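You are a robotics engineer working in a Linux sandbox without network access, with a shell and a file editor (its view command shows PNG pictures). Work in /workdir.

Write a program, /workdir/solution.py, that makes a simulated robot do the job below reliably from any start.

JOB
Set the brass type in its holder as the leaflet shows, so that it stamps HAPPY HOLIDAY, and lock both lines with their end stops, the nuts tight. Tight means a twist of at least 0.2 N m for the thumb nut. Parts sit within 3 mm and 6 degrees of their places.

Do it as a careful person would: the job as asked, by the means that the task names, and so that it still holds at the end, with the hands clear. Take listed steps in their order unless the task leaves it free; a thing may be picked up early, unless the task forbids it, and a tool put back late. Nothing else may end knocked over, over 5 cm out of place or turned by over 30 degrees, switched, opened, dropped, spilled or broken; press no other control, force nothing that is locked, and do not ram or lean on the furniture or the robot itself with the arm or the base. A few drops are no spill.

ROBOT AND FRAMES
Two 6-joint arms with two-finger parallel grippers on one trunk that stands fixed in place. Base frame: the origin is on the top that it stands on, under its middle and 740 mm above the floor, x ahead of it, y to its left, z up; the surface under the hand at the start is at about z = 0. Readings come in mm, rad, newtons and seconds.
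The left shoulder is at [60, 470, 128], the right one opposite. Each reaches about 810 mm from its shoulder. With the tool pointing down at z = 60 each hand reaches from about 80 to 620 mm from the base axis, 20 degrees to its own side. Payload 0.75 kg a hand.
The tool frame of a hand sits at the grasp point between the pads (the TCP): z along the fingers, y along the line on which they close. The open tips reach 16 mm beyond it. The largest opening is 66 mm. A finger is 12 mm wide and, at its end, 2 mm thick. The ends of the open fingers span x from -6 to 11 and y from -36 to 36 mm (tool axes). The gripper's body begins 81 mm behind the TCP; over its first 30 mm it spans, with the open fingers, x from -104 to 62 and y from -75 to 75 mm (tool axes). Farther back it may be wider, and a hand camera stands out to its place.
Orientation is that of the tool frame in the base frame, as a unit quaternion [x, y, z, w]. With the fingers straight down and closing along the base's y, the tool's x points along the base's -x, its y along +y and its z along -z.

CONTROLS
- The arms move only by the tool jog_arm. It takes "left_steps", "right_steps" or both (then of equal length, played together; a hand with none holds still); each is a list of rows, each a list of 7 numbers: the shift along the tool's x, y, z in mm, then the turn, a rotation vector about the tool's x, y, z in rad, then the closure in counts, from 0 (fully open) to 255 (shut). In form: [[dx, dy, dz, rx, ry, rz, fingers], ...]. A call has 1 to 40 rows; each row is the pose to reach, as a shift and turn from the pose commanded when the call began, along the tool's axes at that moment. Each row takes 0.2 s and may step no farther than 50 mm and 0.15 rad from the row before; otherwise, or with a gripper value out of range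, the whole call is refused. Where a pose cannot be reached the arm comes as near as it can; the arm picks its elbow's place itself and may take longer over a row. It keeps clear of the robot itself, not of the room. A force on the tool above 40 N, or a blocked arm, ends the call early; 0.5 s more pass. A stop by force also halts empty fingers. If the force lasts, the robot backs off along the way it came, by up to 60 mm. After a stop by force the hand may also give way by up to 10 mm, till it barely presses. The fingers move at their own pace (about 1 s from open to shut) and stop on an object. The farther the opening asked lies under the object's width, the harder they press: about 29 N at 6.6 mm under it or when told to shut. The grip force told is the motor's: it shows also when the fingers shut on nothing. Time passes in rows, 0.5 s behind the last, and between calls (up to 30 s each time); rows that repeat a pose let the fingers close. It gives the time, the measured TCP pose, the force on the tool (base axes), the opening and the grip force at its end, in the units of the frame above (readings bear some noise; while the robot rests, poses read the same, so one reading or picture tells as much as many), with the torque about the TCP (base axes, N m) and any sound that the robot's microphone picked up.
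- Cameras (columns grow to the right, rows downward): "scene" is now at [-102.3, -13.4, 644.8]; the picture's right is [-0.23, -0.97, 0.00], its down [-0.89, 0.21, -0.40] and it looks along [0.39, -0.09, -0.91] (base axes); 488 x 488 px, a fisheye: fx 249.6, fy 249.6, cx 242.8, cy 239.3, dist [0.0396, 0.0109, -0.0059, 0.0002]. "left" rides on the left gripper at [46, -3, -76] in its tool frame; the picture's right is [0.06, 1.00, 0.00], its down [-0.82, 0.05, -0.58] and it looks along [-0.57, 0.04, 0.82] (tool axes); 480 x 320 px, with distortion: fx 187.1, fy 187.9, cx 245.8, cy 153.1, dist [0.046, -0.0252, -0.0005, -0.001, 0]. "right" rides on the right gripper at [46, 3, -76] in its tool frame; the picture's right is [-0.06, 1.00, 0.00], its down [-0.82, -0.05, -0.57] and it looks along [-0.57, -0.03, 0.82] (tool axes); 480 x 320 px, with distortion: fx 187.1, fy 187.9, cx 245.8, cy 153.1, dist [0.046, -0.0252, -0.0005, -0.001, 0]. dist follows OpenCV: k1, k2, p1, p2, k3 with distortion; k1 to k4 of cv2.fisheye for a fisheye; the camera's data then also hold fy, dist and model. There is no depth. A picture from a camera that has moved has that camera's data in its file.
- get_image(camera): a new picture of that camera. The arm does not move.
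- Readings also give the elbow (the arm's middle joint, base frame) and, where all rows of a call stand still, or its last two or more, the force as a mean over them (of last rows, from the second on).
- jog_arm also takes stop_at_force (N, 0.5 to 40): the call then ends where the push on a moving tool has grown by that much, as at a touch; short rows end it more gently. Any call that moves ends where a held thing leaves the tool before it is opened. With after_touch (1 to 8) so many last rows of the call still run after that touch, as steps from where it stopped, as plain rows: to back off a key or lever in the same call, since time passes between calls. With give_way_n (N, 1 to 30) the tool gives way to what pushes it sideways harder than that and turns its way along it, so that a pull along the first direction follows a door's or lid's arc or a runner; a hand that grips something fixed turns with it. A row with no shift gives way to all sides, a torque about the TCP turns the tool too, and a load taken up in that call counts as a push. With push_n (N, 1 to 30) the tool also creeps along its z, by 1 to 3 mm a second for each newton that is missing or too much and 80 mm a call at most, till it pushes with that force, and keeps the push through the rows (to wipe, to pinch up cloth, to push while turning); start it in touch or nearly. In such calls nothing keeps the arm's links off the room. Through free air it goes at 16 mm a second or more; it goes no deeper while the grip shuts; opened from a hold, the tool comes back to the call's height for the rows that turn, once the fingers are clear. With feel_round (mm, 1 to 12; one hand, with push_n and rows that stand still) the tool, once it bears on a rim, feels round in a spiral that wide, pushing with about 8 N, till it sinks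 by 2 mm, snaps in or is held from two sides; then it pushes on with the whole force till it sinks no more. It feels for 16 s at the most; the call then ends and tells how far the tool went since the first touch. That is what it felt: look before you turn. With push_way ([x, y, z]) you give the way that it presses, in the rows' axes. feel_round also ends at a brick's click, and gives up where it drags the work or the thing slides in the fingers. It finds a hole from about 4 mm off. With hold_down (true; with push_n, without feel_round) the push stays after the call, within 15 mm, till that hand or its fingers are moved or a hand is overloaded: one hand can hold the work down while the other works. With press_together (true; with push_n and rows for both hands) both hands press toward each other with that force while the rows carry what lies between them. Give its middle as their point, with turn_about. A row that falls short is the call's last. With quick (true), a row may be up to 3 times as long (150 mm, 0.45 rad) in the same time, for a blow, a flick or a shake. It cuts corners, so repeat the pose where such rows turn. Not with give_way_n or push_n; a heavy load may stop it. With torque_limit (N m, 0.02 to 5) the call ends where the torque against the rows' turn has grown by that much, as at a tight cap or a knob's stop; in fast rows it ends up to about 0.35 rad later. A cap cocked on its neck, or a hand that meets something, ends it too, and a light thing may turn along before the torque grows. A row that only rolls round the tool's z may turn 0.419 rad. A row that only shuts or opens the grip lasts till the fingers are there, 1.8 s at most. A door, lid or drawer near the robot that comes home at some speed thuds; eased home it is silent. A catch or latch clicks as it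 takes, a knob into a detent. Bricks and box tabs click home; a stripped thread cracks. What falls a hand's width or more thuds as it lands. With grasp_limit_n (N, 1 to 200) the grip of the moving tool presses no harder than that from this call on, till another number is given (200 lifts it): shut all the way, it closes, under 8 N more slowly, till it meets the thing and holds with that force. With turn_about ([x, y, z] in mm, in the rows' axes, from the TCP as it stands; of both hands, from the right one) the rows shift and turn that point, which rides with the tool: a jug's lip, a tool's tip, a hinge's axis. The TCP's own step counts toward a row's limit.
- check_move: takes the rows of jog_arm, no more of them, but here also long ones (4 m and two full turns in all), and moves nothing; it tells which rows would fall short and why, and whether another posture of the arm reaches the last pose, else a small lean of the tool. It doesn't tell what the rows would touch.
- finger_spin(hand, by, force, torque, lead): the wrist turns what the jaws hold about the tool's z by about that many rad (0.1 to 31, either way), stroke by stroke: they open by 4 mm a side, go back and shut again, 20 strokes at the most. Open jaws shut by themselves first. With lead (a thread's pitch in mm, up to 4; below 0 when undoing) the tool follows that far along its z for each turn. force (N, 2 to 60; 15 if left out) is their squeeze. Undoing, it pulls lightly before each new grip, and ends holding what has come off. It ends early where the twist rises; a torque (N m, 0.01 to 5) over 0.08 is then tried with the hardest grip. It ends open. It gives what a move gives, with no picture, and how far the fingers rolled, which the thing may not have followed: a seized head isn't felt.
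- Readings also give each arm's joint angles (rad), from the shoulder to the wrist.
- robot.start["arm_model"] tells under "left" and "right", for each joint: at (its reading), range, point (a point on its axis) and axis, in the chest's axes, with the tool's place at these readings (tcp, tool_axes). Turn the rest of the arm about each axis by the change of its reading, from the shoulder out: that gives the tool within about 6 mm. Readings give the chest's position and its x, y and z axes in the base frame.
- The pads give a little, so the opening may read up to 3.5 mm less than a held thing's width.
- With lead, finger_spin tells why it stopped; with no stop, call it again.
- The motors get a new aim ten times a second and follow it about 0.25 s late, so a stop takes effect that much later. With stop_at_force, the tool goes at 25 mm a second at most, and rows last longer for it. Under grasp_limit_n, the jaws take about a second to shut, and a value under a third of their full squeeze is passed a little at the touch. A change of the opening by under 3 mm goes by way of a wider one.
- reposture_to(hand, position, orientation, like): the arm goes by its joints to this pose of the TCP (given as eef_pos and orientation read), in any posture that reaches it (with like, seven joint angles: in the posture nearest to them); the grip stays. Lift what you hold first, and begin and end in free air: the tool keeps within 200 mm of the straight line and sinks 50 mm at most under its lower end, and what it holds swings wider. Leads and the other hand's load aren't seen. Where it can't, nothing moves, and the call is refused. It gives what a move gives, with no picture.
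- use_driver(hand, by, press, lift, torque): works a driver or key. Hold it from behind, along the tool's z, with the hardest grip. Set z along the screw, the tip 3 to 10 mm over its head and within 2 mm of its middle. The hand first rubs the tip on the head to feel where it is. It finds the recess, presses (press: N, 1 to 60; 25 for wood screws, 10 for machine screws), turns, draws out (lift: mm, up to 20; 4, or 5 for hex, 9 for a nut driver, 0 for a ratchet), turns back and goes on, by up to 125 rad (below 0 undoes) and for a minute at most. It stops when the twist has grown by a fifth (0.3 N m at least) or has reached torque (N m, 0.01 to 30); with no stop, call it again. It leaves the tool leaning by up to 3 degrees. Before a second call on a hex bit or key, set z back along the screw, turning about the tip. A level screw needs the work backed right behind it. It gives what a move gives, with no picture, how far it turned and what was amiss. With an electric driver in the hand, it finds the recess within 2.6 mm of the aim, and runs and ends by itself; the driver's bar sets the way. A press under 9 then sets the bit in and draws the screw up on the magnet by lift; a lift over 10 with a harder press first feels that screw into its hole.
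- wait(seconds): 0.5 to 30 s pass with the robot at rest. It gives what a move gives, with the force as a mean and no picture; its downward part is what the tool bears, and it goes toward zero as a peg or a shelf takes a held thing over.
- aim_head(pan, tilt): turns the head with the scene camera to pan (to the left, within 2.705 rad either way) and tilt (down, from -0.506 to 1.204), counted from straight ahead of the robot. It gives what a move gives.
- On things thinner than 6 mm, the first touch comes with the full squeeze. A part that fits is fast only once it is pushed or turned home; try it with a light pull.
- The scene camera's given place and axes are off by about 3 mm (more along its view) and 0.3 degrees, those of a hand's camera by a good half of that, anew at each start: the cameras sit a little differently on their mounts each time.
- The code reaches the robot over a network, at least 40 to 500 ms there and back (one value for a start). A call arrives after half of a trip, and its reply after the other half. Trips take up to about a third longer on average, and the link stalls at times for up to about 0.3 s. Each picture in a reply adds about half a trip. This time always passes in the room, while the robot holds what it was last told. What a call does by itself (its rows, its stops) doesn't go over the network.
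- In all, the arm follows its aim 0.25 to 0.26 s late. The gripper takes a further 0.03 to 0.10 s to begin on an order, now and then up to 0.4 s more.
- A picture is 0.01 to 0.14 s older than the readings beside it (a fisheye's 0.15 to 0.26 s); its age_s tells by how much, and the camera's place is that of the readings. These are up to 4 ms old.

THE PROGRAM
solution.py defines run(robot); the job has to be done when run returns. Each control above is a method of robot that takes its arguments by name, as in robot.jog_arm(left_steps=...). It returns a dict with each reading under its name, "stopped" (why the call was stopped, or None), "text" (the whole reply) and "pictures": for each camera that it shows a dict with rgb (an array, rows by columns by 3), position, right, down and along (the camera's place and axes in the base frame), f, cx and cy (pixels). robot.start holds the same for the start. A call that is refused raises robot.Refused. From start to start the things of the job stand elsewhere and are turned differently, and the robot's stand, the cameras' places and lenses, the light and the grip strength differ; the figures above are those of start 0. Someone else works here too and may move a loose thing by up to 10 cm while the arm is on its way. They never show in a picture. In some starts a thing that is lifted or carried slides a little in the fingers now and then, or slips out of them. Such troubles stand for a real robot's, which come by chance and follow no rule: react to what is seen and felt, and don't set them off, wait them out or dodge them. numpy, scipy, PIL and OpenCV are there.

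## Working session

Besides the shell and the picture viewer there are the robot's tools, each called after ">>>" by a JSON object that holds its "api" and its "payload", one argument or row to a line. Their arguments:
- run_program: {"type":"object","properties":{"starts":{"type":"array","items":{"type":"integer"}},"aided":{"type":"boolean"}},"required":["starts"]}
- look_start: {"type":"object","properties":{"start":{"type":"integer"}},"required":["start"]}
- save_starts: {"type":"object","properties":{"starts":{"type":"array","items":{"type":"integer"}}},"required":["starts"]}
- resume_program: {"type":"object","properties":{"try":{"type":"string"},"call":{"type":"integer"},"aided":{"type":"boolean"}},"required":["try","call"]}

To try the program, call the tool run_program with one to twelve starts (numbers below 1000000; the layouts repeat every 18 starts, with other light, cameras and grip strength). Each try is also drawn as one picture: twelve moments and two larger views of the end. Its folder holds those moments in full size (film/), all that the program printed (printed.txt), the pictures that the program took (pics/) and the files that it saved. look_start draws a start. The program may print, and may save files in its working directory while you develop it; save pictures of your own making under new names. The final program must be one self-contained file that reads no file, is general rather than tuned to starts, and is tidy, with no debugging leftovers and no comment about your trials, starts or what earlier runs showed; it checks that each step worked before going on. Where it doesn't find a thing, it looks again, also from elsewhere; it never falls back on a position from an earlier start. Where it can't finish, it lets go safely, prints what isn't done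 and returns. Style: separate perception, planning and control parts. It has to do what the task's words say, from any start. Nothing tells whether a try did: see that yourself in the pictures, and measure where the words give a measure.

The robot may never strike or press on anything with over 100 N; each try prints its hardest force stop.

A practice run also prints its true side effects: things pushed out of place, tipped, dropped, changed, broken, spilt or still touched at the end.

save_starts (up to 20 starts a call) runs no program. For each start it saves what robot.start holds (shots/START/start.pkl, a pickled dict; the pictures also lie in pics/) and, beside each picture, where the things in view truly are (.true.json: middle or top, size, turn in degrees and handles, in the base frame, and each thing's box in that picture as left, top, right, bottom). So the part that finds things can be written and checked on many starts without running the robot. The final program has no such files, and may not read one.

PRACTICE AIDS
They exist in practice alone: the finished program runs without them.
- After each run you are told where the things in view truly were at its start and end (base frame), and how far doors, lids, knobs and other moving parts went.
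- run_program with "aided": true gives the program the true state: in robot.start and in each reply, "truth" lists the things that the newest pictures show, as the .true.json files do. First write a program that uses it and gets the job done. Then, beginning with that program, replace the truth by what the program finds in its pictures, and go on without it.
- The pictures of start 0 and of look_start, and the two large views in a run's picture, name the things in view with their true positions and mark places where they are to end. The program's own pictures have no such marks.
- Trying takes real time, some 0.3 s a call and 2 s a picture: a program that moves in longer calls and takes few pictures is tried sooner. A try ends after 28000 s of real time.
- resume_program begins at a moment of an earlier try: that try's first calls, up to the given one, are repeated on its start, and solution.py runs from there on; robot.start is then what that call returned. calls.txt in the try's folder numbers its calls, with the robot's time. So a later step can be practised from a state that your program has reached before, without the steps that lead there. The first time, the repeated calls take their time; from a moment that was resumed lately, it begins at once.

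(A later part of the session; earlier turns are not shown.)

View /workdir/v/g0.png

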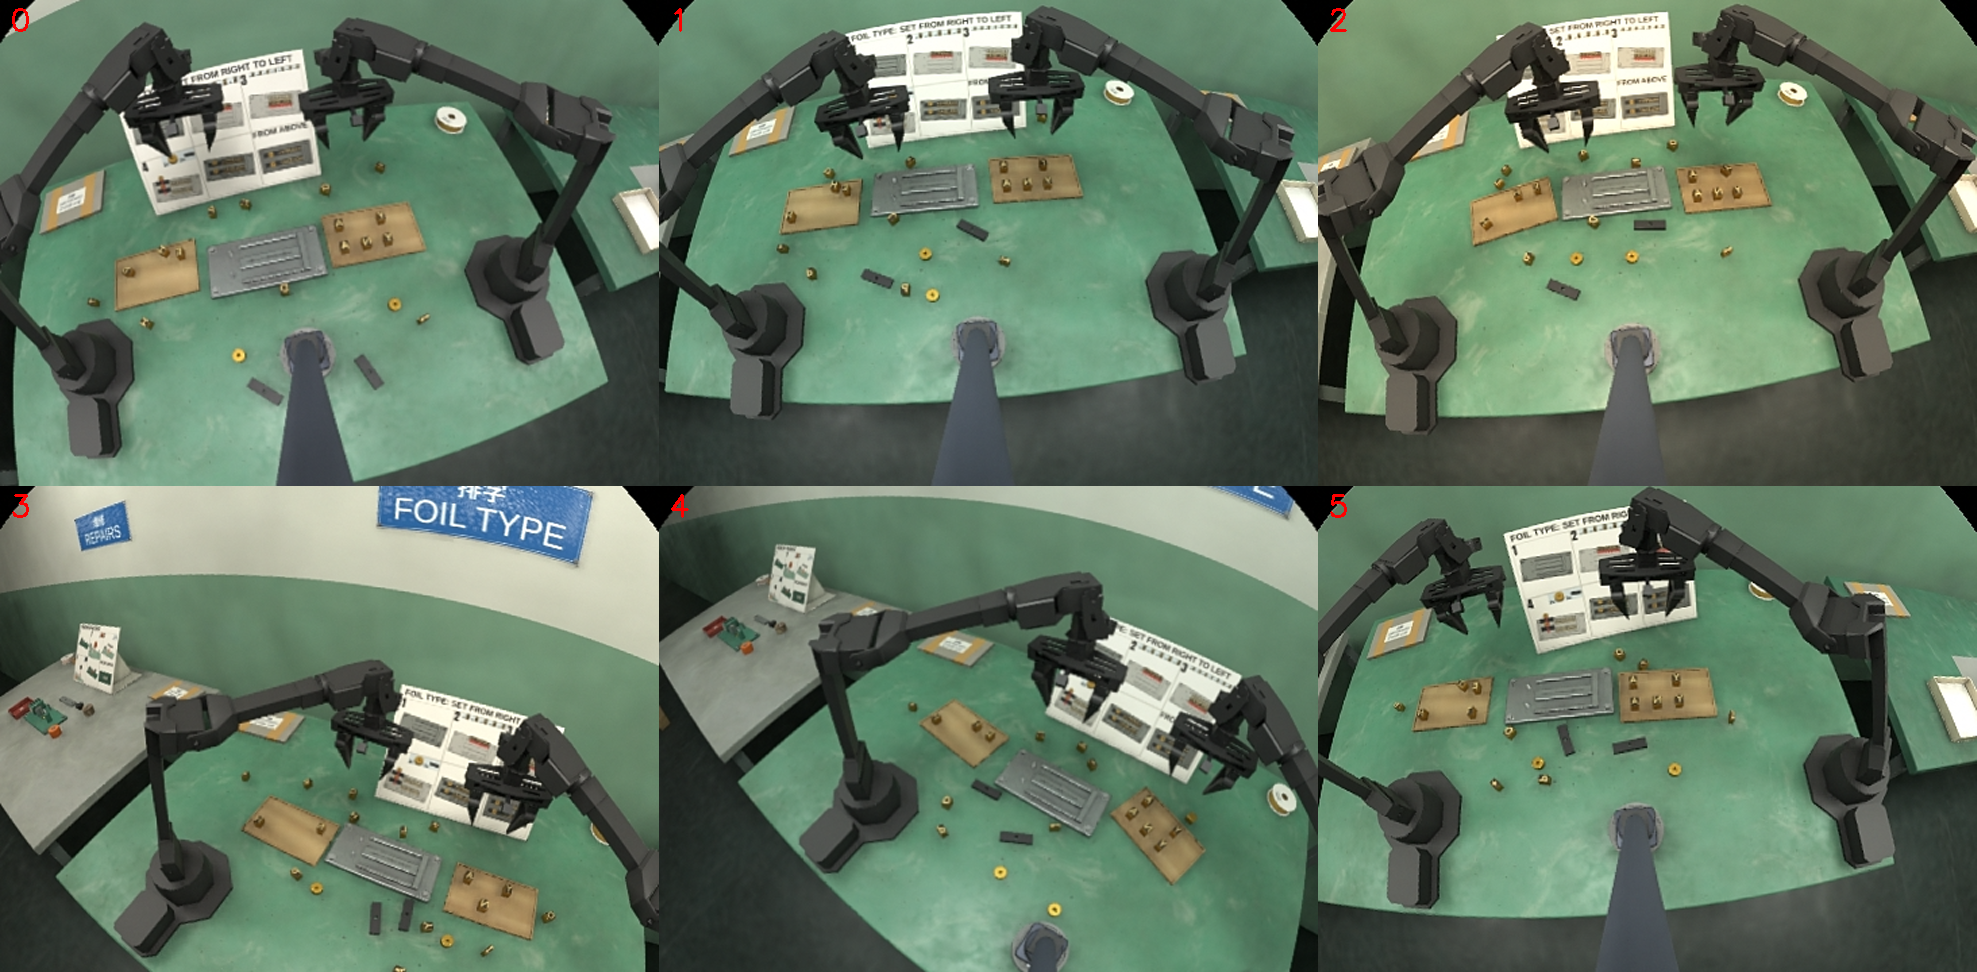

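View /workdir/v/g1.png

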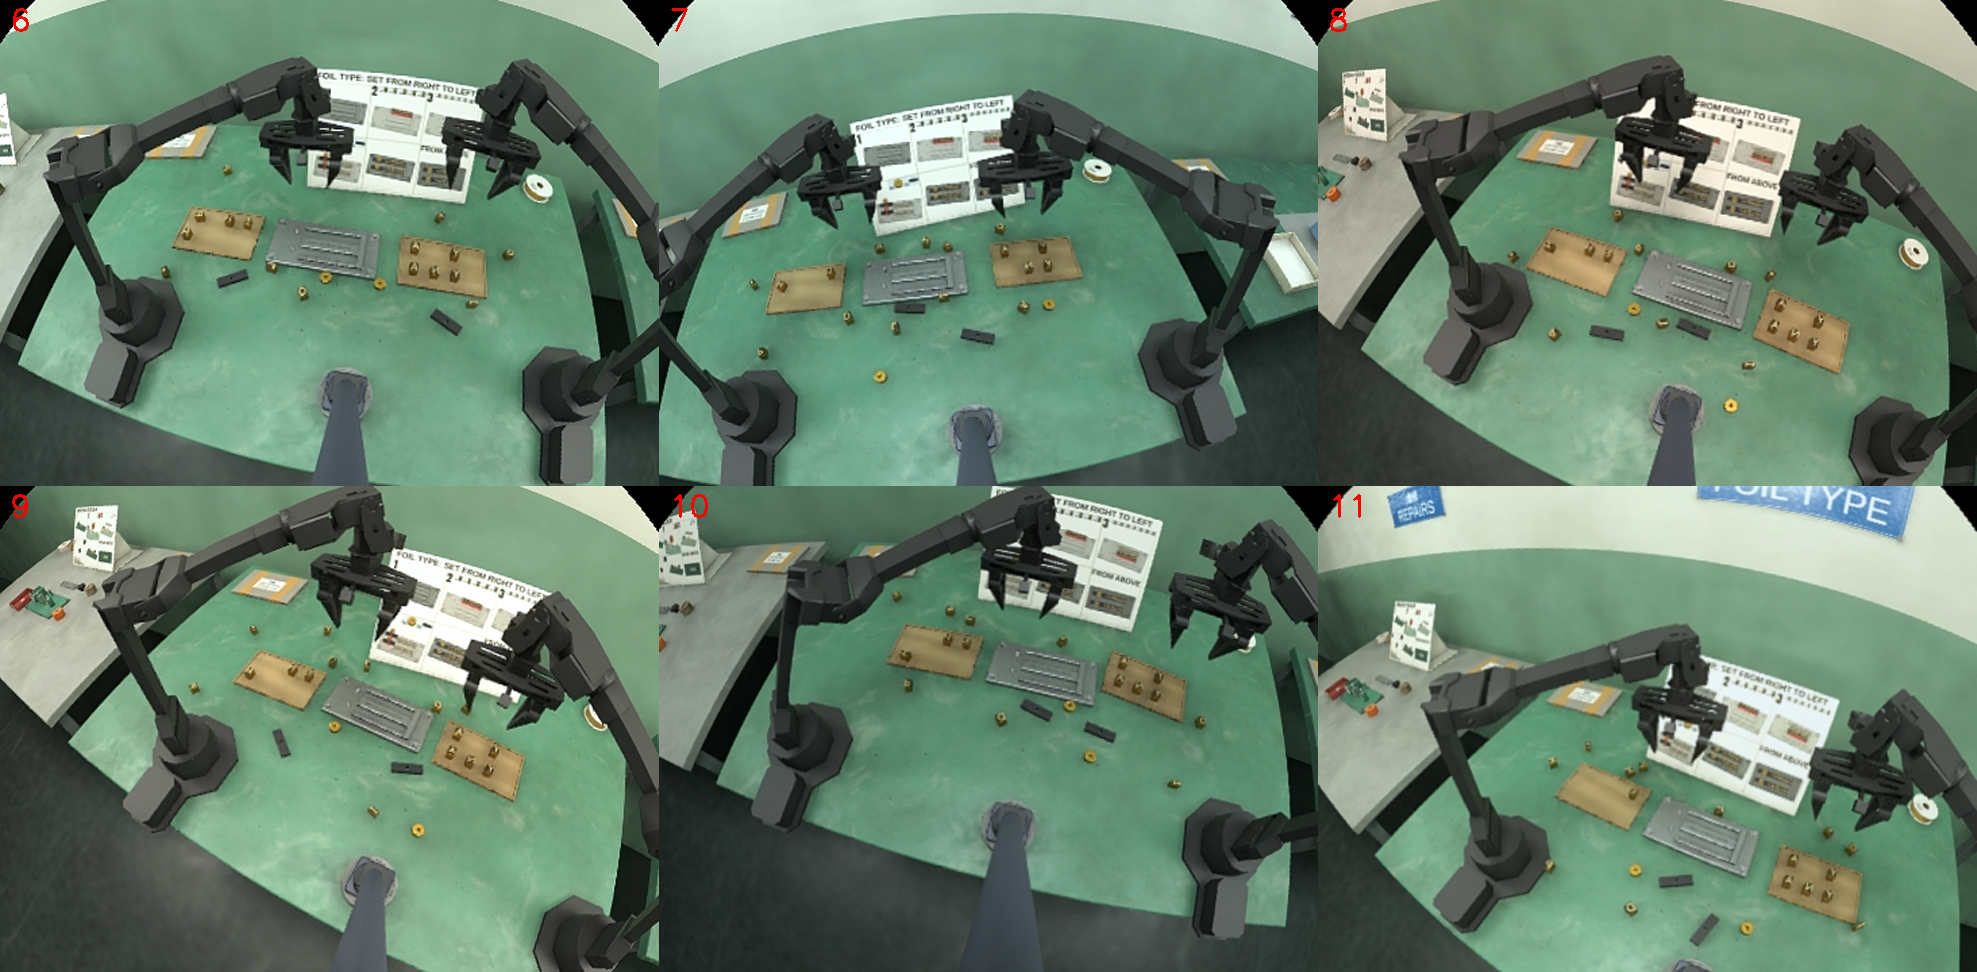

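View /workdir/v/g2.png

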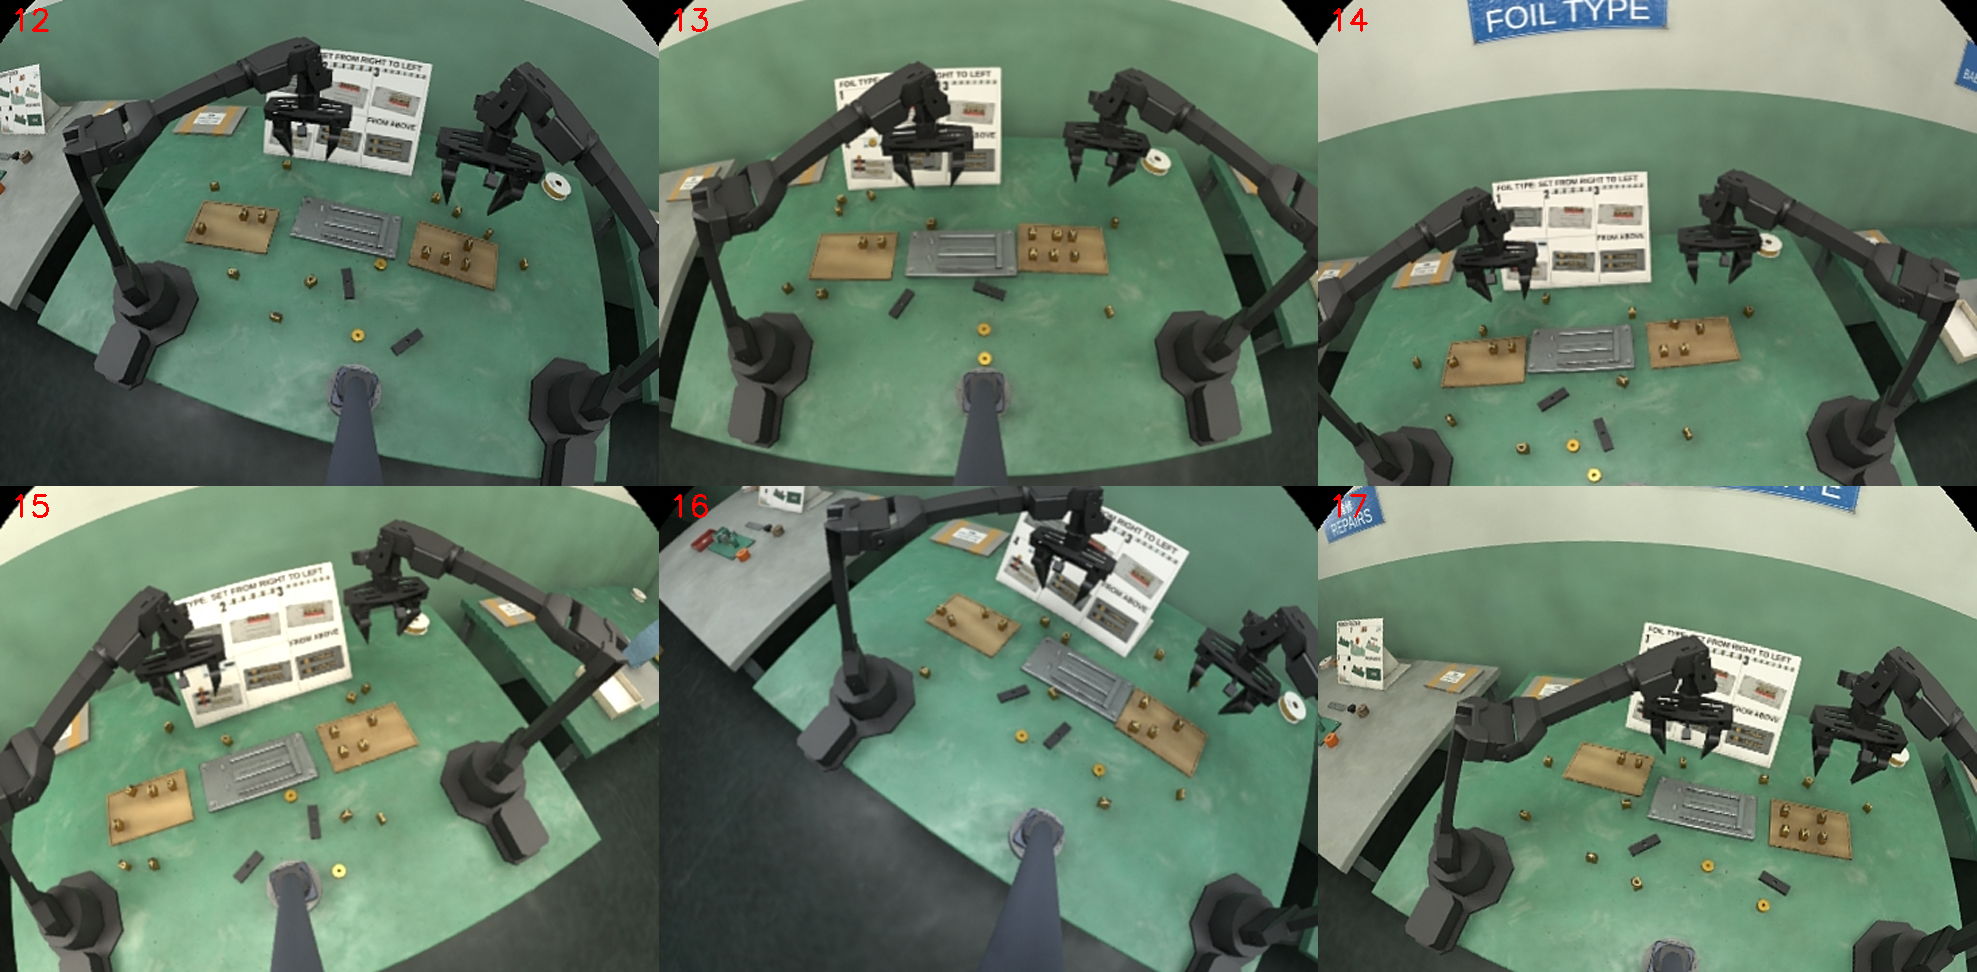

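>>> {"api": "look_start", "payload": {
  "start": 4
}}

```text
time_s: 0.0
left_eef_pos: [311.4, 167.0, 277.4]
left_orientation: [0.001, 1.0, 0.006, -0.005]
left_contact_force: [-0.7, 0.7, -0.4]
left_ft_torque: [-0.04, -0.01, 0.01]
left_opening: 66.2
left_gripper_force: 0.0
left_joint angles: [0.878, 0.15, 0.0, 1.216, 0.0, 1.794, 0.874]
left_elbow: [122.5, 391.7, 413.7]
right_eef_pos: [343.6, -79.4, 218.0]
right_orientation: [-0.003, 1.0, -0.007, -0.005]
right_contact_force: [-0.5, -0.1, 0.2]
right_ft_torque: [0.04, 0.01, 0.01]
right_opening: 66.0
right_gripper_force: 0.1
right_joint angles: [0.942, 0.475, 0.0, 0.927, 0.0, 1.756, 0.937]
right_elbow: [171.8, -317.5, 366.5]
chest position: [0.1, -0.1, 127.9]
chest axes: [[1.0, 0.0004, 0.0], [-0.0004, 1.0, 0.0], [0.0, 0.0, 1.0]]
head pan, tilt: [0.609, 0.913]
pictures: runs/002_start4/pics/000_scene.png, runs/002_start4/pics/000_right.png, runs/002_start4/pics/000_left.png
```

```bash
cd /workdir; for s in 0 4 11; do for c in left right; do echo $s $c; python3 -c "
import json
d=json.load(open('shots/$s/pics/000_$c.true.json'))
print([k for k in d])
for t in d['things']: print('  ',t)
"; done; done; python3 -c "
import json,glob
names={}
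for f in glob.glob('shots/*/pics/*.true.json'):
    for t in json.load(open(f))['things']:
        names.setdefault(t['name'],t)
for n,t in names.items(): print(t)
"; pip list 2>/dev/null; fc-list | head -30
```

```text
0 left
['time_s', 'things']
   {'name': 'brass star type', 'centre': [408.0, -264.0, 12.0], 'size': [14.0, 22.0, 23.0], 'yaw': -48.0, 'tilt': 0, 'foot_top_z': [0.0, 23.0], 'box': [-13, 92, 14, 112]}
   {'name': 'brass type letter h', 'centre': [292.0, 277.0, 17.0], 'size': [17.0, 22.0, 23.0], 'yaw': -44.0, 'tilt': 0, 'foot_top_z': [5.0, 28.0], 'box': [326, 9, 352, 33]}
   {'name': 'brass type letter a', 'centre': [207.0, -121.0, 17.0], 'size': [18.0, 22.0, 23.0], 'yaw': -91.0, 'tilt': 0, 'foot_top_z': [5.0, 28.0]}
   {'name': 'brass type letter p', 'centre': [259.0, 367.0, 17.0], 'size': [15.0, 22.0, 23.0], 'yaw': -12.0, 'tilt': 0, 'foot_top_z': [5.0, 28.0], 'box': [393, -16, 424, 4]}
   {'name': 'brass type letter p', 'centre': [370.0, 155.0, 12.0], 'size': [15.0, 22.0, 23.0], 'yaw': -92.0, 'tilt': 0, 'foot_top_z': [0.0, 23.0], 'box': [247, 70, 257, 87]}
   {'name': 'brass type letter y', 'centre': [206.0, -217.0, 17.0], 'size': [16.0, 22.0, 23.0], 'yaw': -91.0, 'tilt': 0, 'foot_top_z': [5.0, 28.0]}
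   {'name': 'brass star type', 'centre': [207.0, 469.0, 12.0], 'size': [14.0, 22.0, 23.0], 'yaw': 166.0, 'tilt': 0, 'foot_top_z': [0.0, 23.0], 'box': [464, -38, 485, -21]}
   {'name': 'brass type letter h', 'centre': [132.0, 325.0, 12.0], 'size': [17.0, 22.0, 23.0], 'yaw': 146.0, 'tilt': 0, 'foot_top_z': [0.0, 23.0]}
   {'name': 'brass type letter o', 'centre': [368.0, -116.0, 12.0], 'size': [18.0, 22.0, 23.0], 'yaw': 147.0, 'tilt': 0, 'foot_top_z': [0.0, 23.0], 'box': [66, 65, 92, 87]}
   {'name': 'brass type letter l', 'centre': [371.0, 74.0, 12.0], 'size': [14.0, 22.0, 23.0], 'yaw': -29.0, 'tilt': 0, 'foot_top_z': [0.0, 23.0], 'box': [194, 70, 212, 88]}
   {'name': 'brass type letter i', 'centre': [20.0, -237.0, 12.0], 'size': [10.0, 22.0, 23.0], 'yaw': 15.0, 'tilt': 0, 'foot_top_z': [0.0, 23.0]}
   {'name': 'brass type letter d', 'centre': [143.0, 19.0, 12.0], 'size': [17.0, 22.0, 23.0], 'yaw': -94.0, 'tilt': 0, 'foot_top_z': [0.0, 23.0]}
   {'name': 'brass type letter a', 'centre': [263.0, -122.0, 17.0], 'size': [18.0, 22.0, 23.0], 'yaw': -91.0, 'tilt': 0, 'foot_top_z': [5.0, 28.0], 'box': [16, -23, 53, 5]}
   {'name': 'brass type letter y', 'centre': [262.0, -218.0, 17.0], 'size': [16.0, 22.0, 23.0], 'yaw': -91.0, 'tilt': 0, 'foot_top_z': [5.0, 28.0], 'box': [-23, -11, -4, 17]}
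   {'name': 'end stop', 'centre': [-48.0, 94.0, 5.0], 'size': [70.0, 21.0, 10.0], 'yaw': 48.0, 'tilt': 0, 'foot_top_z': [0.0, 10.0]}
   {'name': 'end stop', 'centre': [-53.0, -105.0, 5.0], 'size': [70.0, 21.0, 10.0], 'yaw': 21.0, 'tilt': 0, 'foot_top_z': [0.0, 10.0]}
0 right
['time_s', 'things']
   {'name': 'brass star type', 'centre': [408.0, -264.0, 12.0], 'size': [14.0, 22.0, 23.0], 'yaw': -48.0, 'tilt': 0, 'foot_top_z': [0.0, 23.0], 'box': [162, 105, 183, 116]}
   {'name': 'brass type letter h', 'centre': [292.0, 277.0, 17.0], 'size': [17.0, 22.0, 23.0], 'yaw': -44.0, 'tilt': 0, 'foot_top_z': [5.0, 28.0]}
   {'name': 'brass type letter a', 'centre': [207.0, -121.0, 17.0], 'size': [18.0, 22.0, 23.0], 'yaw': -91.0, 'tilt': 0, 'foot_top_z': [5.0, 28.0], 'box': [266, -55, 284, -52]}
   {'name': 'brass type letter p', 'centre': [259.0, 367.0, 17.0], 'size': [15.0, 22.0, 23.0], 'yaw': -12.0, 'tilt': 0, 'foot_top_z': [5.0, 28.0]}
   {'name': 'brass type letter p', 'centre': [370.0, 155.0, 12.0], 'size': [15.0, 22.0, 23.0], 'yaw': -92.0, 'tilt': 0, 'foot_top_z': [0.0, 23.0], 'box': [434, 90, 464, 109]}
   {'name': 'brass type letter y', 'centre': [206.0, -217.0, 17.0], 'size': [16.0, 22.0, 23.0], 'yaw': -91.0, 'tilt': 0, 'foot_top_z': [5.0, 28.0]}
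   {'name': 'brass star type', 'centre': [207.0, 469.0, 12.0], 'size': [14.0, 22.0, 23.0], 'yaw': 166.0, 'tilt': 0, 'foot_top_z': [0.0, 23.0]}
   {'name': 'brass type letter h', 'centre': [132.0, 325.0, 12.0], 'size': [17.0, 22.0, 23.0], 'yaw': 146.0, 'tilt': 0, 'foot_top_z': [0.0, 23.0]}
   {'name': 'brass type letter o', 'centre': [368.0, -116.0, 12.0], 'size': [18.0, 22.0, 23.0], 'yaw': 147.0, 'tilt': 0, 'foot_top_z': [0.0, 23.0], 'box': [257, 82, 277, 104]}
   {'name': 'brass type letter l', 'centre': [371.0, 74.0, 12.0], 'size': [14.0, 22.0, 23.0], 'yaw': -29.0, 'tilt': 0, 'foot_top_z': [0.0, 23.0], 'box': [381, 88, 407, 108]}
   {'name': 'brass type letter i', 'centre': [20.0, -237.0, 12.0], 'size': [10.0, 22.0, 23.0], 'yaw': 15.0, 'tilt': 0, 'foot_top_z': [0.0, 23.0]}
   {'name': 'brass type letter d', 'centre': [143.0, 19.0, 12.0], 'size': [17.0, 22.0, 23.0], 'yaw': -94.0, 'tilt': 0, 'foot_top_z': [0.0, 23.0]}
   {'name': 'brass type letter a', 'centre': [263.0, -122.0, 17.0], 'size': [18.0, 22.0, 23.0], 'yaw': -91.0, 'tilt': 0, 'foot_top_z': [5.0, 28.0], 'box': [261, -13, 280, 14]}
   {'name': 'brass type letter y', 'centre': [262.0, -218.0, 17.0], 'size': [16.0, 22.0, 23.0], 'yaw': -91.0, 'tilt': 0, 'foot_top_z': [5.0, 28.0], 'box': [174, -18, 196, 9]}
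   {'name': 'end stop', 'centre': [-48.0, 94.0, 5.0], 'size': [70.0, 21.0, 10.0], 'yaw': 48.0, 'tilt': 0, 'foot_top_z': [0.0, 10.0]}
   {'name': 'end stop', 'centre': [-53.0, -105.0, 5.0], 'size': [70.0, 21.0, 10.0], 'yaw': 21.0, 'tilt': 0, 'foot_top_z': [0.0, 10.0]}
4 left
['time_s', 'things']
   {'name': 'brass star type', 'centre': [434.0, 103.0, 12.0], 'size': [14.0, 22.0, 23.0], 'yaw': 145.0, 'tilt': 0, 'foot_top_z': [0.0, 23.0], 'box': [214, 122, 228, 138]}
   {'name': 'brass type letter h', 'centre': [372.0, 403.0, 17.0], 'size': [17.0, 22.0, 23.0], 'yaw': -99.0, 'tilt': 0, 'foot_top_z': [5.0, 28.0], 'box': [375, 100, 398, 117]}
   {'name': 'brass type letter a', 'centre': [359.0, -34.0, 17.0], 'size': [18.0, 22.0, 23.0], 'yaw': -113.0, 'tilt': 0, 'foot_top_z': [5.0, 28.0], 'box': [135, 79, 153, 98]}
   {'name': 'brass type letter p', 'centre': [94.0, 293.0, 12.0], 'size': [15.0, 22.0, 23.0], 'yaw': 157.0, 'tilt': 0, 'foot_top_z': [0.0, 23.0]}
   {'name': 'brass type letter p', 'centre': [470.0, 148.0, 12.0], 'size': [15.0, 22.0, 23.0], 'yaw': 168.0, 'tilt': 0, 'foot_top_z': [0.0, 23.0], 'box': [237, 140, 249, 152]}
   {'name': 'brass type letter y', 'centre': [322.0, -122.0, 17.0], 'size': [16.0, 22.0, 23.0], 'yaw': -113.0, 'tilt': 0, 'foot_top_z': [5.0, 28.0], 'box': [76, 54, 96, 73]}
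   {'name': 'brass star type', 'centre': [333.0, 597.0, 12.0], 'size': [14.0, 22.0, 23.0], 'yaw': 6.0, 'tilt': 0, 'foot_top_z': [0.0, 23.0], 'box': [491, 87, 516, 100]}
   {'name': 'brass type letter h', 'centre': [331.0, 507.0, 17.0], 'size': [17.0, 22.0, 23.0], 'yaw': -99.0, 'tilt': 0, 'foot_top_z': [5.0, 28.0], 'box': [445, 79, 473, 98]}
   {'name': 'brass type letter o', 'centre': [436.0, -173.0, 9.0], 'size': [18.0, 22.0, 23.0], 'yaw': 155.0, 'tilt': 90, 'foot_top_z': [0.0, 18.0], 'box': [78, 113, 97, 128]}
   {'name': 'brass type letter l', 'centre': [439.0, 253.0, 12.0], 'size': [14.0, 22.0, 23.0], 'yaw': 18.0, 'tilt': 0, 'foot_top_z': [0.0, 23.0], 'box': [288, 129, 301, 143]}
   {'name': 'brass type letter i', 'centre': [235.0, 102.0, 12.0], 'size': [10.0, 22.0, 23.0], 'yaw': -144.0, 'tilt': 0, 'foot_top_z': [0.0, 23.0], 'box': [205, -5, 224, 15]}
   {'name': 'brass type letter d', 'centre': [154.0, 326.0, 12.0], 'size': [17.0, 22.0, 23.0], 'yaw': 95.0, 'tilt': 0, 'foot_top_z': [0.0, 23.0]}
   {'name': 'brass type letter a', 'centre': [411.0, -55.0, 17.0], 'size': [18.0, 22.0, 23.0], 'yaw': -113.0, 'tilt': 0, 'foot_top_z': [5.0, 28.0], 'box': [132, 106, 148, 118]}
   {'name': 'brass type letter y', 'centre': [373.0, -144.0, 17.0], 'size': [16.0, 22.0, 23.0], 'yaw': -113.0, 'tilt': 0, 'foot_top_z': [5.0, 28.0], 'box': [77, 84, 95, 102]}
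   {'name': 'end stop', 'centre': [234.0, 278.0, 5.0], 'size': [70.0, 21.0, 10.0], 'yaw': -87.0, 'tilt': 0, 'foot_top_z': [0.0, 10.0], 'box': [310, -1, 365, 19]}
   {'name': 'end stop', 'centre': [172.0, 158.0, 5.0], 'size': [70.0, 21.0, 10.0], 'yaw': -63.0, 'tilt': 0, 'foot_top_z': [0.0, 10.0], 'box': [229, -56, 278, -29]}
4 right
['time_s', 'things']
   {'name': 'brass star type', 'centre': [434.0, 103.0, 12.0], 'size': [14.0, 22.0, 23.0], 'yaw': 145.0, 'tilt': 0, 'foot_top_z': [0.0, 23.0], 'box': [359, 103, 383, 121]}
   {'name': 'brass type letter h', 'centre': [372.0, 403.0, 17.0], 'size': [17.0, 22.0, 23.0], 'yaw': -99.0, 'tilt': 0, 'foot_top_z': [5.0, 28.0]}
   {'name': 'brass type letter a', 'centre': [359.0, -34.0, 17.0], 'size': [18.0, 22.0, 23.0], 'yaw': -113.0, 'tilt': 0, 'foot_top_z': [5.0, 28.0], 'box': [274, 60, 295, 83]}
   {'name': 'brass type letter p', 'centre': [94.0, 293.0, 12.0], 'size': [15.0, 22.0, 23.0], 'yaw': 157.0, 'tilt': 0, 'foot_top_z': [0.0, 23.0]}
   {'name': 'brass type letter p', 'centre': [470.0, 148.0, 12.0], 'size': [15.0, 22.0, 23.0], 'yaw': 168.0, 'tilt': 0, 'foot_top_z': [0.0, 23.0]}
   {'name': 'brass type letter y', 'centre': [322.0, -122.0, 17.0], 'size': [16.0, 22.0, 23.0], 'yaw': -113.0, 'tilt': 0, 'foot_top_z': [5.0, 28.0], 'box': [209, 37, 226, 61]}
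   {'name': 'brass star type', 'centre': [333.0, 597.0, 12.0], 'size': [14.0, 22.0, 23.0], 'yaw': 6.0, 'tilt': 0, 'foot_top_z': [0.0, 23.0]}
   {'name': 'brass type letter h', 'centre': [331.0, 507.0, 17.0], 'size': [17.0, 22.0, 23.0], 'yaw': -99.0, 'tilt': 0, 'foot_top_z': [5.0, 28.0]}
   {'name': 'brass type letter o', 'centre': [436.0, -173.0, 9.0], 'size': [18.0, 22.0, 23.0], 'yaw': 155.0, 'tilt': 90, 'foot_top_z': [0.0, 18.0], 'box': [194, 118, 210, 137]}
   {'name': 'brass type letter l', 'centre': [439.0, 253.0, 12.0], 'size': [14.0, 22.0, 23.0], 'yaw': 18.0, 'tilt': 0, 'foot_top_z': [0.0, 23.0], 'box': [457, 97, 486, 115]}
   {'name': 'brass type letter i', 'centre': [235.0, 102.0, 12.0], 'size': [10.0, 22.0, 23.0], 'yaw': -144.0, 'tilt': 0, 'foot_top_z': [0.0, 23.0]}
   {'name': 'brass type letter d', 'centre': [154.0, 326.0, 12.0], 'size': [17.0, 22.0, 23.0], 'yaw': 95.0, 'tilt': 0, 'foot_top_z': [0.0, 23.0]}
   {'name': 'brass type letter a', 'centre': [411.0, -55.0, 17.0], 'size': [18.0, 22.0, 23.0], 'yaw': -113.0, 'tilt': 0, 'foot_top_z': [5.0, 28.0], 'box': [262, 99, 278, 119]}
   {'name': 'brass type letter y', 'centre': [373.0, -144.0, 17.0], 'size': [16.0, 22.0, 23.0], 'yaw': -113.0, 'tilt': 0, 'foot_top_z': [5.0, 28.0], 'box': [202, 80, 218, 101]}
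   {'name': 'end stop', 'centre': [234.0, 278.0, 5.0], 'size': [70.0, 21.0, 10.0], 'yaw': -87.0, 'tilt': 0, 'foot_top_z': [0.0, 10.0]}
   {'name': 'end stop', 'centre': [172.0, 158.0, 5.0], 'size': [70.0, 21.0, 10.0], 'yaw': -63.0, 'tilt': 0, 'foot_top_z': [0.0, 10.0]}
11 left
['time_s', 'things']
   {'name': 'brass star type', 'centre': [450.0, -186.0, 12.0], 'size': [14.0, 22.0, 23.0], 'yaw': -45.0, 'tilt': 0, 'foot_top_z': [0.0, 23.0], 'box': [19, 111, 45, 129]}
   {'name': 'brass type letter h', 'centre': [408.0, 336.0, 12.0], 'size': [17.0, 22.0, 23.0], 'yaw': 62.0, 'tilt': 0, 'foot_top_z': [0.0, 23.0]}
   {'name': 'brass type letter a', 'centre': [280.0, -113.0, 17.0], 'size': [18.0, 22.0, 23.0], 'yaw': -90.0, 'tilt': 0, 'foot_top_z': [5.0, 28.0], 'box': [19, 0, 52, 25]}
   {'name': 'brass type letter p', 'centre': [90.0, 360.0, 12.0], 'size': [15.0, 22.0, 23.0], 'yaw': -90.0, 'tilt': 0, 'foot_top_z': [0.0, 23.0]}
   {'name': 'brass type letter p', 'centre': [441.0, 314.0, 12.0], 'size': [15.0, 22.0, 23.0], 'yaw': -147.0, 'tilt': 0, 'foot_top_z': [0.0, 23.0], 'box': [294, 143, 309, 158]}
   {'name': 'brass type letter y', 'centre': [280.0, -209.0, 17.0], 'size': [16.0, 22.0, 23.0], 'yaw': -90.0, 'tilt': 0, 'foot_top_z': [5.0, 28.0], 'box': [-27, -1, -3, 28]}
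   {'name': 'brass type letter h', 'centre': [342.0, 539.0, 12.0], 'size': [17.0, 22.0, 23.0], 'yaw': -131.0, 'tilt': 0, 'foot_top_z': [0.0, 23.0], 'box': [427, 110, 451, 129]}
   {'name': 'brass type letter o', 'centre': [425.0, -252.0, 12.0], 'size': [18.0, 22.0, 23.0], 'yaw': 140.0, 'tilt': 0, 'foot_top_z': [0.0, 23.0], 'box': [-23, 92, 3, 113]}
   {'name': 'brass type letter l', 'centre': [394.0, 87.0, 12.0], 'size': [14.0, 22.0, 23.0], 'yaw': 16.0, 'tilt': 0, 'foot_top_z': [0.0, 23.0], 'box': [180, 107, 195, 118]}
   {'name': 'brass type letter i', 'centre': [239.0, -297.0, 12.0], 'size': [10.0, 22.0, 23.0], 'yaw': -138.0, 'tilt': 0, 'foot_top_z': [0.0, 23.0]}
   {'name': 'brass type letter d', 'centre': [91.0, 162.0, 12.0], 'size': [17.0, 22.0, 23.0], 'yaw': -22.0, 'tilt': 0, 'foot_top_z': [0.0, 23.0]}
   {'name': 'brass type letter a', 'centre': [336.0, -113.0, 17.0], 'size': [18.0, 22.0, 23.0], 'yaw': -90.0, 'tilt': 0, 'foot_top_z': [5.0, 28.0], 'box': [34, 48, 63, 68]}
   {'name': 'brass type letter y', 'centre': [336.0, -209.0, 17.0], 'size': [16.0, 22.0, 23.0], 'yaw': -90.0, 'tilt': 0, 'foot_top_z': [5.0, 28.0], 'box': [-24, 41, 4, 63]}
   {'name': 'end stop', 'centre': [190.0, 108.0, 5.0], 'size': [70.0, 21.0, 10.0], 'yaw': -59.0, 'tilt': 0, 'foot_top_z': [0.0, 10.0], 'box': [172, -56, 230, -18]}
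   {'name': 'end stop', 'centre': [119.0, 14.0, 5.0], 'size': [70.0, 21.0, 10.0], 'yaw': 165.0, 'tilt': 0, 'foot_top_z': [0.0, 10.0]}
   {'name': 'thumb nut', 'centre': [174.0, 195.0, 6.0], 'size': [26.0, 26.0, 12.0], 'yaw': -81.0, 'tilt': 0, 'foot_top_z': [0.0, 12.0], 'box': [261, -55, 284, -33]}
11 right
['time_s', 'things']
   {'name': 'brass star type', 'centre': [450.0, -186.0, 12.0], 'size': [14.0, 22.0, 23.0], 'yaw': -45.0, 'tilt': 0, 'foot_top_z': [0.0, 23.0], 'box': [210, 142, 223, 155]}
   {'name': 'brass type letter h', 'centre': [408.0, 336.0, 12.0], 'size': [17.0, 22.0, 23.0], 'yaw': 62.0, 'tilt': 0, 'foot_top_z': [0.0, 23.0]}
   {'name': 'brass type letter a', 'centre': [280.0, -113.0, 17.0], 'size': [18.0, 22.0, 23.0], 'yaw': -90.0, 'tilt': 0, 'foot_top_z': [5.0, 28.0], 'box': [246, 56, 257, 73]}
   {'name': 'brass type letter p', 'centre': [90.0, 360.0, 12.0], 'size': [15.0, 22.0, 23.0], 'yaw': -90.0, 'tilt': 0, 'foot_top_z': [0.0, 23.0]}
   {'name': 'brass type letter p', 'centre': [441.0, 314.0, 12.0], 'size': [15.0, 22.0, 23.0], 'yaw': -147.0, 'tilt': 0, 'foot_top_z': [0.0, 23.0]}
   {'name': 'brass type letter y', 'centre': [280.0, -209.0, 17.0], 'size': [16.0, 22.0, 23.0], 'yaw': -90.0, 'tilt': 0, 'foot_top_z': [5.0, 28.0], 'box': [186, 56, 202, 73]}
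   {'name': 'brass type letter h', 'centre': [342.0, 539.0, 12.0], 'size': [17.0, 22.0, 23.0], 'yaw': -131.0, 'tilt': 0, 'foot_top_z': [0.0, 23.0]}
   {'name': 'brass type letter o', 'centre': [425.0, -252.0, 12.0], 'size': [18.0, 22.0, 23.0], 'yaw': 140.0, 'tilt': 0, 'foot_top_z': [0.0, 23.0], 'box': [182, 131, 194, 146]}
   {'name': 'brass type letter l', 'centre': [394.0, 87.0, 12.0], 'size': [14.0, 22.0, 23.0], 'yaw': 16.0, 'tilt': 0, 'foot_top_z': [0.0, 23.0]}
   {'name': 'brass type letter i', 'centre': [239.0, -297.0, 12.0], 'size': [10.0, 22.0, 23.0], 'yaw': -138.0, 'tilt': 0, 'foot_top_z': [0.0, 23.0], 'box': [125, 24, 145, 41]}
   {'name': 'brass type letter d', 'centre': [91.0, 162.0, 12.0], 'size': [17.0, 22.0, 23.0], 'yaw': -22.0, 'tilt': 0, 'foot_top_z': [0.0, 23.0]}
   {'name': 'brass type letter a', 'centre': [336.0, -113.0, 17.0], 'size': [18.0, 22.0, 23.0], 'yaw': -90.0, 'tilt': 0, 'foot_top_z': [5.0, 28.0], 'box': [246, 90, 256, 106]}
   {'name': 'brass type letter y', 'centre': [336.0, -209.0, 17.0], 'size': [16.0, 22.0, 23.0], 'yaw': -90.0, 'tilt': 0, 'foot_top_z': [5.0, 28.0], 'box': [192, 89, 206, 105]}
   {'name': 'end stop', 'centre': [190.0, 108.0, 5.0], 'size': [70.0, 21.0, 10.0], 'yaw': -59.0, 'tilt': 0, 'foot_top_z': [0.0, 10.0], 'box': [382, -36, 445, 17]}
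   {'name': 'end stop', 'centre': [119.0, 14.0, 5.0], 'size': [70.0, 21.0, 10.0], 'yaw': 165.0, 'tilt': 0, 'foot_top_z': [0.0, 10.0], 'box': [336, -54, 358, -42]}
   {'name': 'thumb nut', 'centre': [174.0, 195.0, 6.0], 'size': [26.0, 26.0, 12.0], 'yaw': -81.0, 'tilt': 0, 'foot_top_z': [0.0, 12.0], 'box': [460, -30, 488, 0]}
{'name': 'brass star type', 'centre': [459.0, 19.0, 12.0], 'size': [14.0, 22.0, 23.0], 'yaw': -2.0, 'tilt': 0, 'foot_top_z': [0.0, 23.0], 'box': [317, 288, 326, 297]}
{'name': 'brass type letter h', 'centre': [399.0, 212.0, 12.0], 'size': [17.0, 22.0, 23.0], 'yaw': 74.0, 'tilt': 0, 'foot_top_z': [0.0, 23.0], 'box': [259, 281, 266, 291]}
{'name': 'brass type letter a', 'centre': [94.0, -18.0, 12.0], 'size': [18.0, 22.0, 23.0], 'yaw': -5.0, 'tilt': 0, 'foot_top_z': [0.0, 23.0], 'box': [289, 394, 302, 407]}
{'name': 'brass type letter p', 'centre': [198.0, 261.0, 12.0], 'size': [15.0, 22.0, 23.0], 'yaw': -17.0, 'tilt': 0, 'foot_top_z': [0.0, 23.0], 'box': [215, 322, 225, 333]}
{'name': 'brass type letter y', 'centre': [203.0, -38.0, 12.0], 'size': [16.0, 22.0, 23.0], 'yaw': 25.0, 'tilt': 0, 'foot_top_z': [0.0, 23.0], 'box': [311, 363, 321, 371]}
{'name': 'brass type letter o', 'centre': [319.0, -302.0, 12.0], 'size': [18.0, 22.0, 23.0], 'yaw': -149.0, 'tilt': 0, 'foot_top_z': [0.0, 23.0], 'box': [399, 354, 412, 365]}
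{'name': 'brass type letter l', 'centre': [411.0, 86.0, 12.0], 'size': [14.0, 22.0, 23.0], 'yaw': -72.0, 'tilt': 0, 'foot_top_z': [0.0, 23.0], 'box': [296, 292, 301, 301]}
{'name': 'brass type letter i', 'centre': [198.0, -174.0, 12.0], 'size': [10.0, 22.0, 23.0], 'yaw': 56.0, 'tilt': 0, 'foot_top_z': [0.0, 23.0], 'box': [355, 379, 367, 389]}
{'name': 'brass type letter d', 'centre': [471.0, 247.0, 12.0], 'size': [17.0, 22.0, 23.0], 'yaw': 93.0, 'tilt': 0, 'foot_top_z': [0.0, 23.0], 'box': [258, 264, 265, 273]}
{'name': 'end stop', 'centre': [182.0, 66.0, 5.0], 'size': [70.0, 21.0, 10.0], 'yaw': -161.0, 'tilt': 0, 'foot_top_z': [0.0, 10.0], 'box': [274, 348, 283, 373]}
{'name': 'thumb nut', 'centre': [174.0, 195.0, 6.0], 'size': [26.0, 26.0, 12.0], 'yaw': -81.0, 'tilt': 0, 'foot_top_z': [0.0, 12.0], 'box': [231, 320, 240, 329]}bash: fc-list: command not found
```

View /workdir/runs/002_start4/pics/000_right.png

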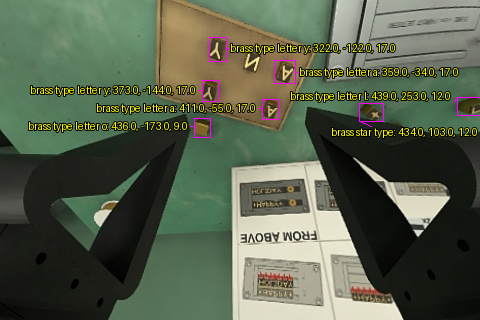

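```bash
cd /workdir; python3 -m pip list 2>/dev/null | head -50; python3 -c "
import pkgutil; print(sorted(m.name for m in pkgutil.iter_modules() if 'site-packages' in str(m.module_finder) or 'dist-packages' in str(m.module_finder)))"; python3 --version; which gcc g++ cc
```

```text
['OpenGL', 'PIL', 'absl', 'etils', 'fsspec', 'glfw', 'importlib_resources', 'mujoco', 'numpy', 'scipy', 'typing_extensions', 'zipp']
Python 3.13.15which: no gcc in (/usr/local/sbin:/usr/local/bin:/usr/sbin:/usr/bin:/sbin:/bin)
which: no g++ in (/usr/local/sbin:/usr/local/bin:/usr/sbin:/usr/bin:/sbin:/bin)
which: no cc in (/usr/local/sbin:/usr/local/bin:/usr/sbin:/usr/bin:/sbin:/bin)
```

```bash
cd /workdir; cat > solution.py <<'EOF'
import numpy as np, os, sys, pickle
from scipy.spatial.transform import Rotation as Rot

def down(yaw=0.0, pitch=0.0):
    return Rot.from_euler('z', yaw, degrees=True).as_matrix() @ Rot.from_euler('y', pitch, degrees=True).as_matrix() @ np.diag([-1.,1,-1])

class Arm:
    def __init__(s, robot, side):
        s.r, s.side = robot, side
        s.p = np.array(robot.start[side+'_eef_pos'], float)
        s.R = Rot.from_quat(robot.start[side+'_orientation']).as_matrix()
        s.g = 0
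    def go(s, p, R, hold=2, **kw):
        d = s.R.T @ (np.array(p, float)-s.p); w = Rot.from_matrix(s.R.T @ R).as_rotvec()
        n = int(max(1, np.ceil(np.linalg.norm(d)/30), np.ceil(np.linalg.norm(w)/0.12)))
        rows = [[*(d*k/n), *(w*k/n), s.g] for k in range(1, n+1)]
        rows += [rows[-1]]*hold
        rep = s.r.jog_arm(**{s.side+'_steps': [[float(x) for x in r] for r in rows]}, **kw)
        s.p, s.R = np.array(p, float), R
        m = np.array(rep[s.side+'_eef_pos']); Rm = Rot.from_quat(rep[s.side+'_orientation']).as_matrix()
        print(s.side, 'cmd', s.p, 'err', (m-s.p).round(1), np.degrees(Rot.from_matrix(Rm @ R.T).as_rotvec()).round(1), rep['stopped'], rep[s.side+'_contact_force'], list(rep['pictures']), rep['time_s'])
        return rep

def run(robot):
    print(os.getcwd(), os.listdir('.'), os.path.exists('/workdir/solution.py'), os.cpu_count())
    print([a for a in dir(robot) if not a.startswith('_')])
    L, R = Arm(robot,'left'), Arm(robot,'right')
    rep = R.go([250,-350,200], down(0)); print(rep['text']); print(rep.keys())
    for p, yaw, pitch in [([230,80,150],0,0),([230,80,80],0,0),([230,130,50],0,0),([230,30,50],0,0),([230,80,60],90,0),([230,80,60],-90,0), ([230,80,80],0,30),
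                          ([330,130,150],0,-20),([380,180,120],0,-20),([380,80,120],0,-20),([380,-10,120],0,-20),([400,180,190],0,-20),([400,80,190],0,-20),([400,-10,190],0,-20)]:
        L.go(p, down(yaw,pitch))
        rep = robot.get_image(camera='left')
    print(rep['text']); print(rep.keys()); print(rep.get('truth'))
    rep = robot.aim_head(pan=0, tilt=1.0); print(rep['text'], list(rep['pictures']))
EOF
```

```text
(no output)
```

>>> {"api": "run_program", "payload": {
  "starts": [0],
  "aided": true
}}

```text
start 0: the program ran to its end; ended at 46 s after 30 calls; force stops 0; side effects: none; picture: runs/003_start0/film.png
truly, at the start (base frame, mm): brass star type middle [408.0, -264.0, 12.0], turned -48.0 degrees; brass type letter h middle [292.0, 277.0, 17.0], turned -44.0 degrees; brass type letter a middle [207.0, -121.0, 17.0], turned -91.0 degrees; brass type letter p middle [259.0, 367.0, 17.0], turned -12.0 degrees; brass type letter p middle [370.0, 155.0, 12.0], turned -92.0 degrees; brass type letter y middle [206.0, -217.0, 17.0], turned -91.0 degrees; brass star type middle [207.0, 469.0, 12.0], turned 166.0 degrees; brass type letter h middle [132.0, 325.0, 12.0], turned 146.0 degrees; brass type letter o middle [368.0, -116.0, 12.0], turned 147.0 degrees; brass type letter l middle [371.0, 74.0, 12.0], turned -29.0 degrees; brass type letter i middle [20.0, -237.0, 12.0], turned 15.0 degrees; brass type letter d middle [143.0, 19.0, 12.0], turned -94.0 degrees; brass type letter a middle [263.0, -122.0, 17.0], turned -91.0 degrees; brass type letter y middle [262.0, -218.0, 17.0], turned -91.0 degrees; end stop middle [-48.0, 94.0, 5.0], turned 48.0 degrees; end stop middle [-53.0, -105.0, 5.0], turned 21.0 degrees
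truly, at the end (base frame, mm): brass star type middle [408.0, -264.0, 12.0], turned -48.0 degrees; brass type letter a middle [207.0, -121.0, 17.0], turned -91.0 degrees; brass type letter p middle [259.0, 367.0, 17.0], turned -12.0 degrees; brass type letter p middle [370.0, 155.0, 12.0], turned -92.0 degrees; brass type letter y middle [206.0, -217.0, 17.0], turned -91.0 degrees; brass star type middle [207.0, 469.0, 12.0], turned 166.0 degrees; brass type letter h middle [132.0, 325.0, 12.0], turned 146.0 degrees; brass type letter o middle [368.0, -116.0, 12.0], turned 147.0 degrees; brass type letter l middle [371.0, 74.0, 12.0], turned -29.0 degrees; brass type letter i middle [20.0, -237.0, 12.0], turned 15.0 degrees; brass type letter d middle [143.0, 19.0, 12.0], turned -94.0 degrees; brass type letter a middle [263.0, -122.0, 17.0], turned -91.0 degrees; brass type letter y middle [262.0, -218.0, 17.0], turned -91.0 degrees; end stop middle [-48.0, 94.0, 5.0], turned 48.0 degrees; end stop middle [-53.0, -105.0, 5.0], turned 21.0 degrees; thumb nut middle [30.0, 132.0, 6.0], turned -88.0 degrees
lt': 0, 'foot_top_z': [5.0, 28.0]}, {'name': 'brass type letter p', 'centre': [370.0, 155.0, 12.0], 'size': [15.0, 22.0, 23.0], 'yaw': -92.0, 'tilt': 0, 'foot_top_z': [0.0, 23.0]}, {'name': 'brass type letter y', 'centre': [206.0, -217.0, 17.0], 'size': [16.0, 22.0, 23.0], 'yaw': -91.0, 'tilt': 0, 'foot_top_z': [5.0, 28.0]}, {'name': 'brass star type', 'centre': [207.0, 469.0, 12.0], 'size': [14.0, 22.0, 23.0], 'yaw': 166.0, 'tilt': 0, 'foot_top_z': [0.0, 23.0]}, {'name': 'brass type letter h', 'centre': [132.0, 325.0, 12.0], 'size': [17.0, 22.0, 23.0], 'yaw': 146.0, 'tilt': 0, 'foot_top_z': [0.0, 23.0]}, {'name': 'brass type letter o', 'centre': [368.0, -116.0, 12.0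], 'size': [18.0, 22.0, 23.0], 'yaw': 147.0, 'tilt': 0, 'foot_top_z': [0.0, 23.0]}, {'name': 'brass type letter l', 'centre': [371.0, 74.0, 12.0], 'size': [14.0, 22.0, 23.0], 'yaw': -29.0, 'tilt': 0, 'foot_top_z': [0.0, 23.0]}, {'name': 'brass type letter i', 'centre': [20.0, -237.0, 12.0], 'size': [10.0, 22.0, 23.0], 'yaw': 15.0, 'tilt': 0, 'foot_top_z': [0.0, 23.0]}, {'name': 'brass type letter d', 'centre': [143.0, 19.0, 12.0], 'size': [17.0, 22.0, 23.0], 'yaw': -94.0, 'tilt': 0, 'foot_top_z': [0.0, 23.0]}, {'name': 'brass type letter a', 'centre': [263.0, -122.0, 17.0], 'size': [18.0, 22.0, 23.0], 'yaw': -91.0, 'tilt': 0, 'foot_top_z': [5.0, 28.0]}, {'name': 'brass type letter y', 'centre': [262.0, -218.0, 17.0], 'size': [16.0, 22.0, 23.0], 'yaw': -91.0, 'tilt': 0, 'foot_top_z': [5.0, 28.0]}, {'name': 'end stop', 'centre': [-48.0, 94.0, 5.0], 'size': [70.0, 21.0, 10.0], 'yaw': 48.0, 'tilt': 0, 'foot_top_z': [0.0, 10.0]}, {'name': 'end stop', 'centre': [-53.0, -105.0, 5.0], 'size': [70.0, 21.0, 10.0], 'yaw': 21.0, 'tilt': 0, 'foot_top_z': [0.0, 10.0]}]
time_s: 45.4
left_eef_pos: [400.1, -9.3, 191.2]
left_orientation: [0.0, 0.985, 0.001, 0.174]
left_contact_force: [-2.9, 5.7, -1.3]
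left_ft_torque: [-0.2, -0.06, -0.08]
left_opening: 66.1
left_gripper_force: 0.1
left_joint angles: [1.056, 0.911, 0.0, 0.269, -0.311, 1.775, 0.963]
left_elbow: [192.7, 232.0, 268.4]
right_eef_pos: [249.1, -349.6, 199.2]
right_orientation: [0.0, 1.0, 0.002, -0.001]
right_contact_force: [-0.2, 0.6, 0.0]
right_ft_torque: [0.01, -0.01, -0.01]
right_opening: 66.1
right_gripper_force: 0.0
right_joint angles: [0.562, -0.443, 0.0, 2.1, 0.005, 1.485, 0.562]
right_elbow: [-2.3, -509.4, 425.7]
chest position: [-0.1, 0.1, 128.0]
chest axes: [[1.0, 0.0, 0.0], [0.0, 1.0, 0.0], [0.0, 0.0, 1.0]]
head pan, tilt: [-0.002, 0.998] []
```

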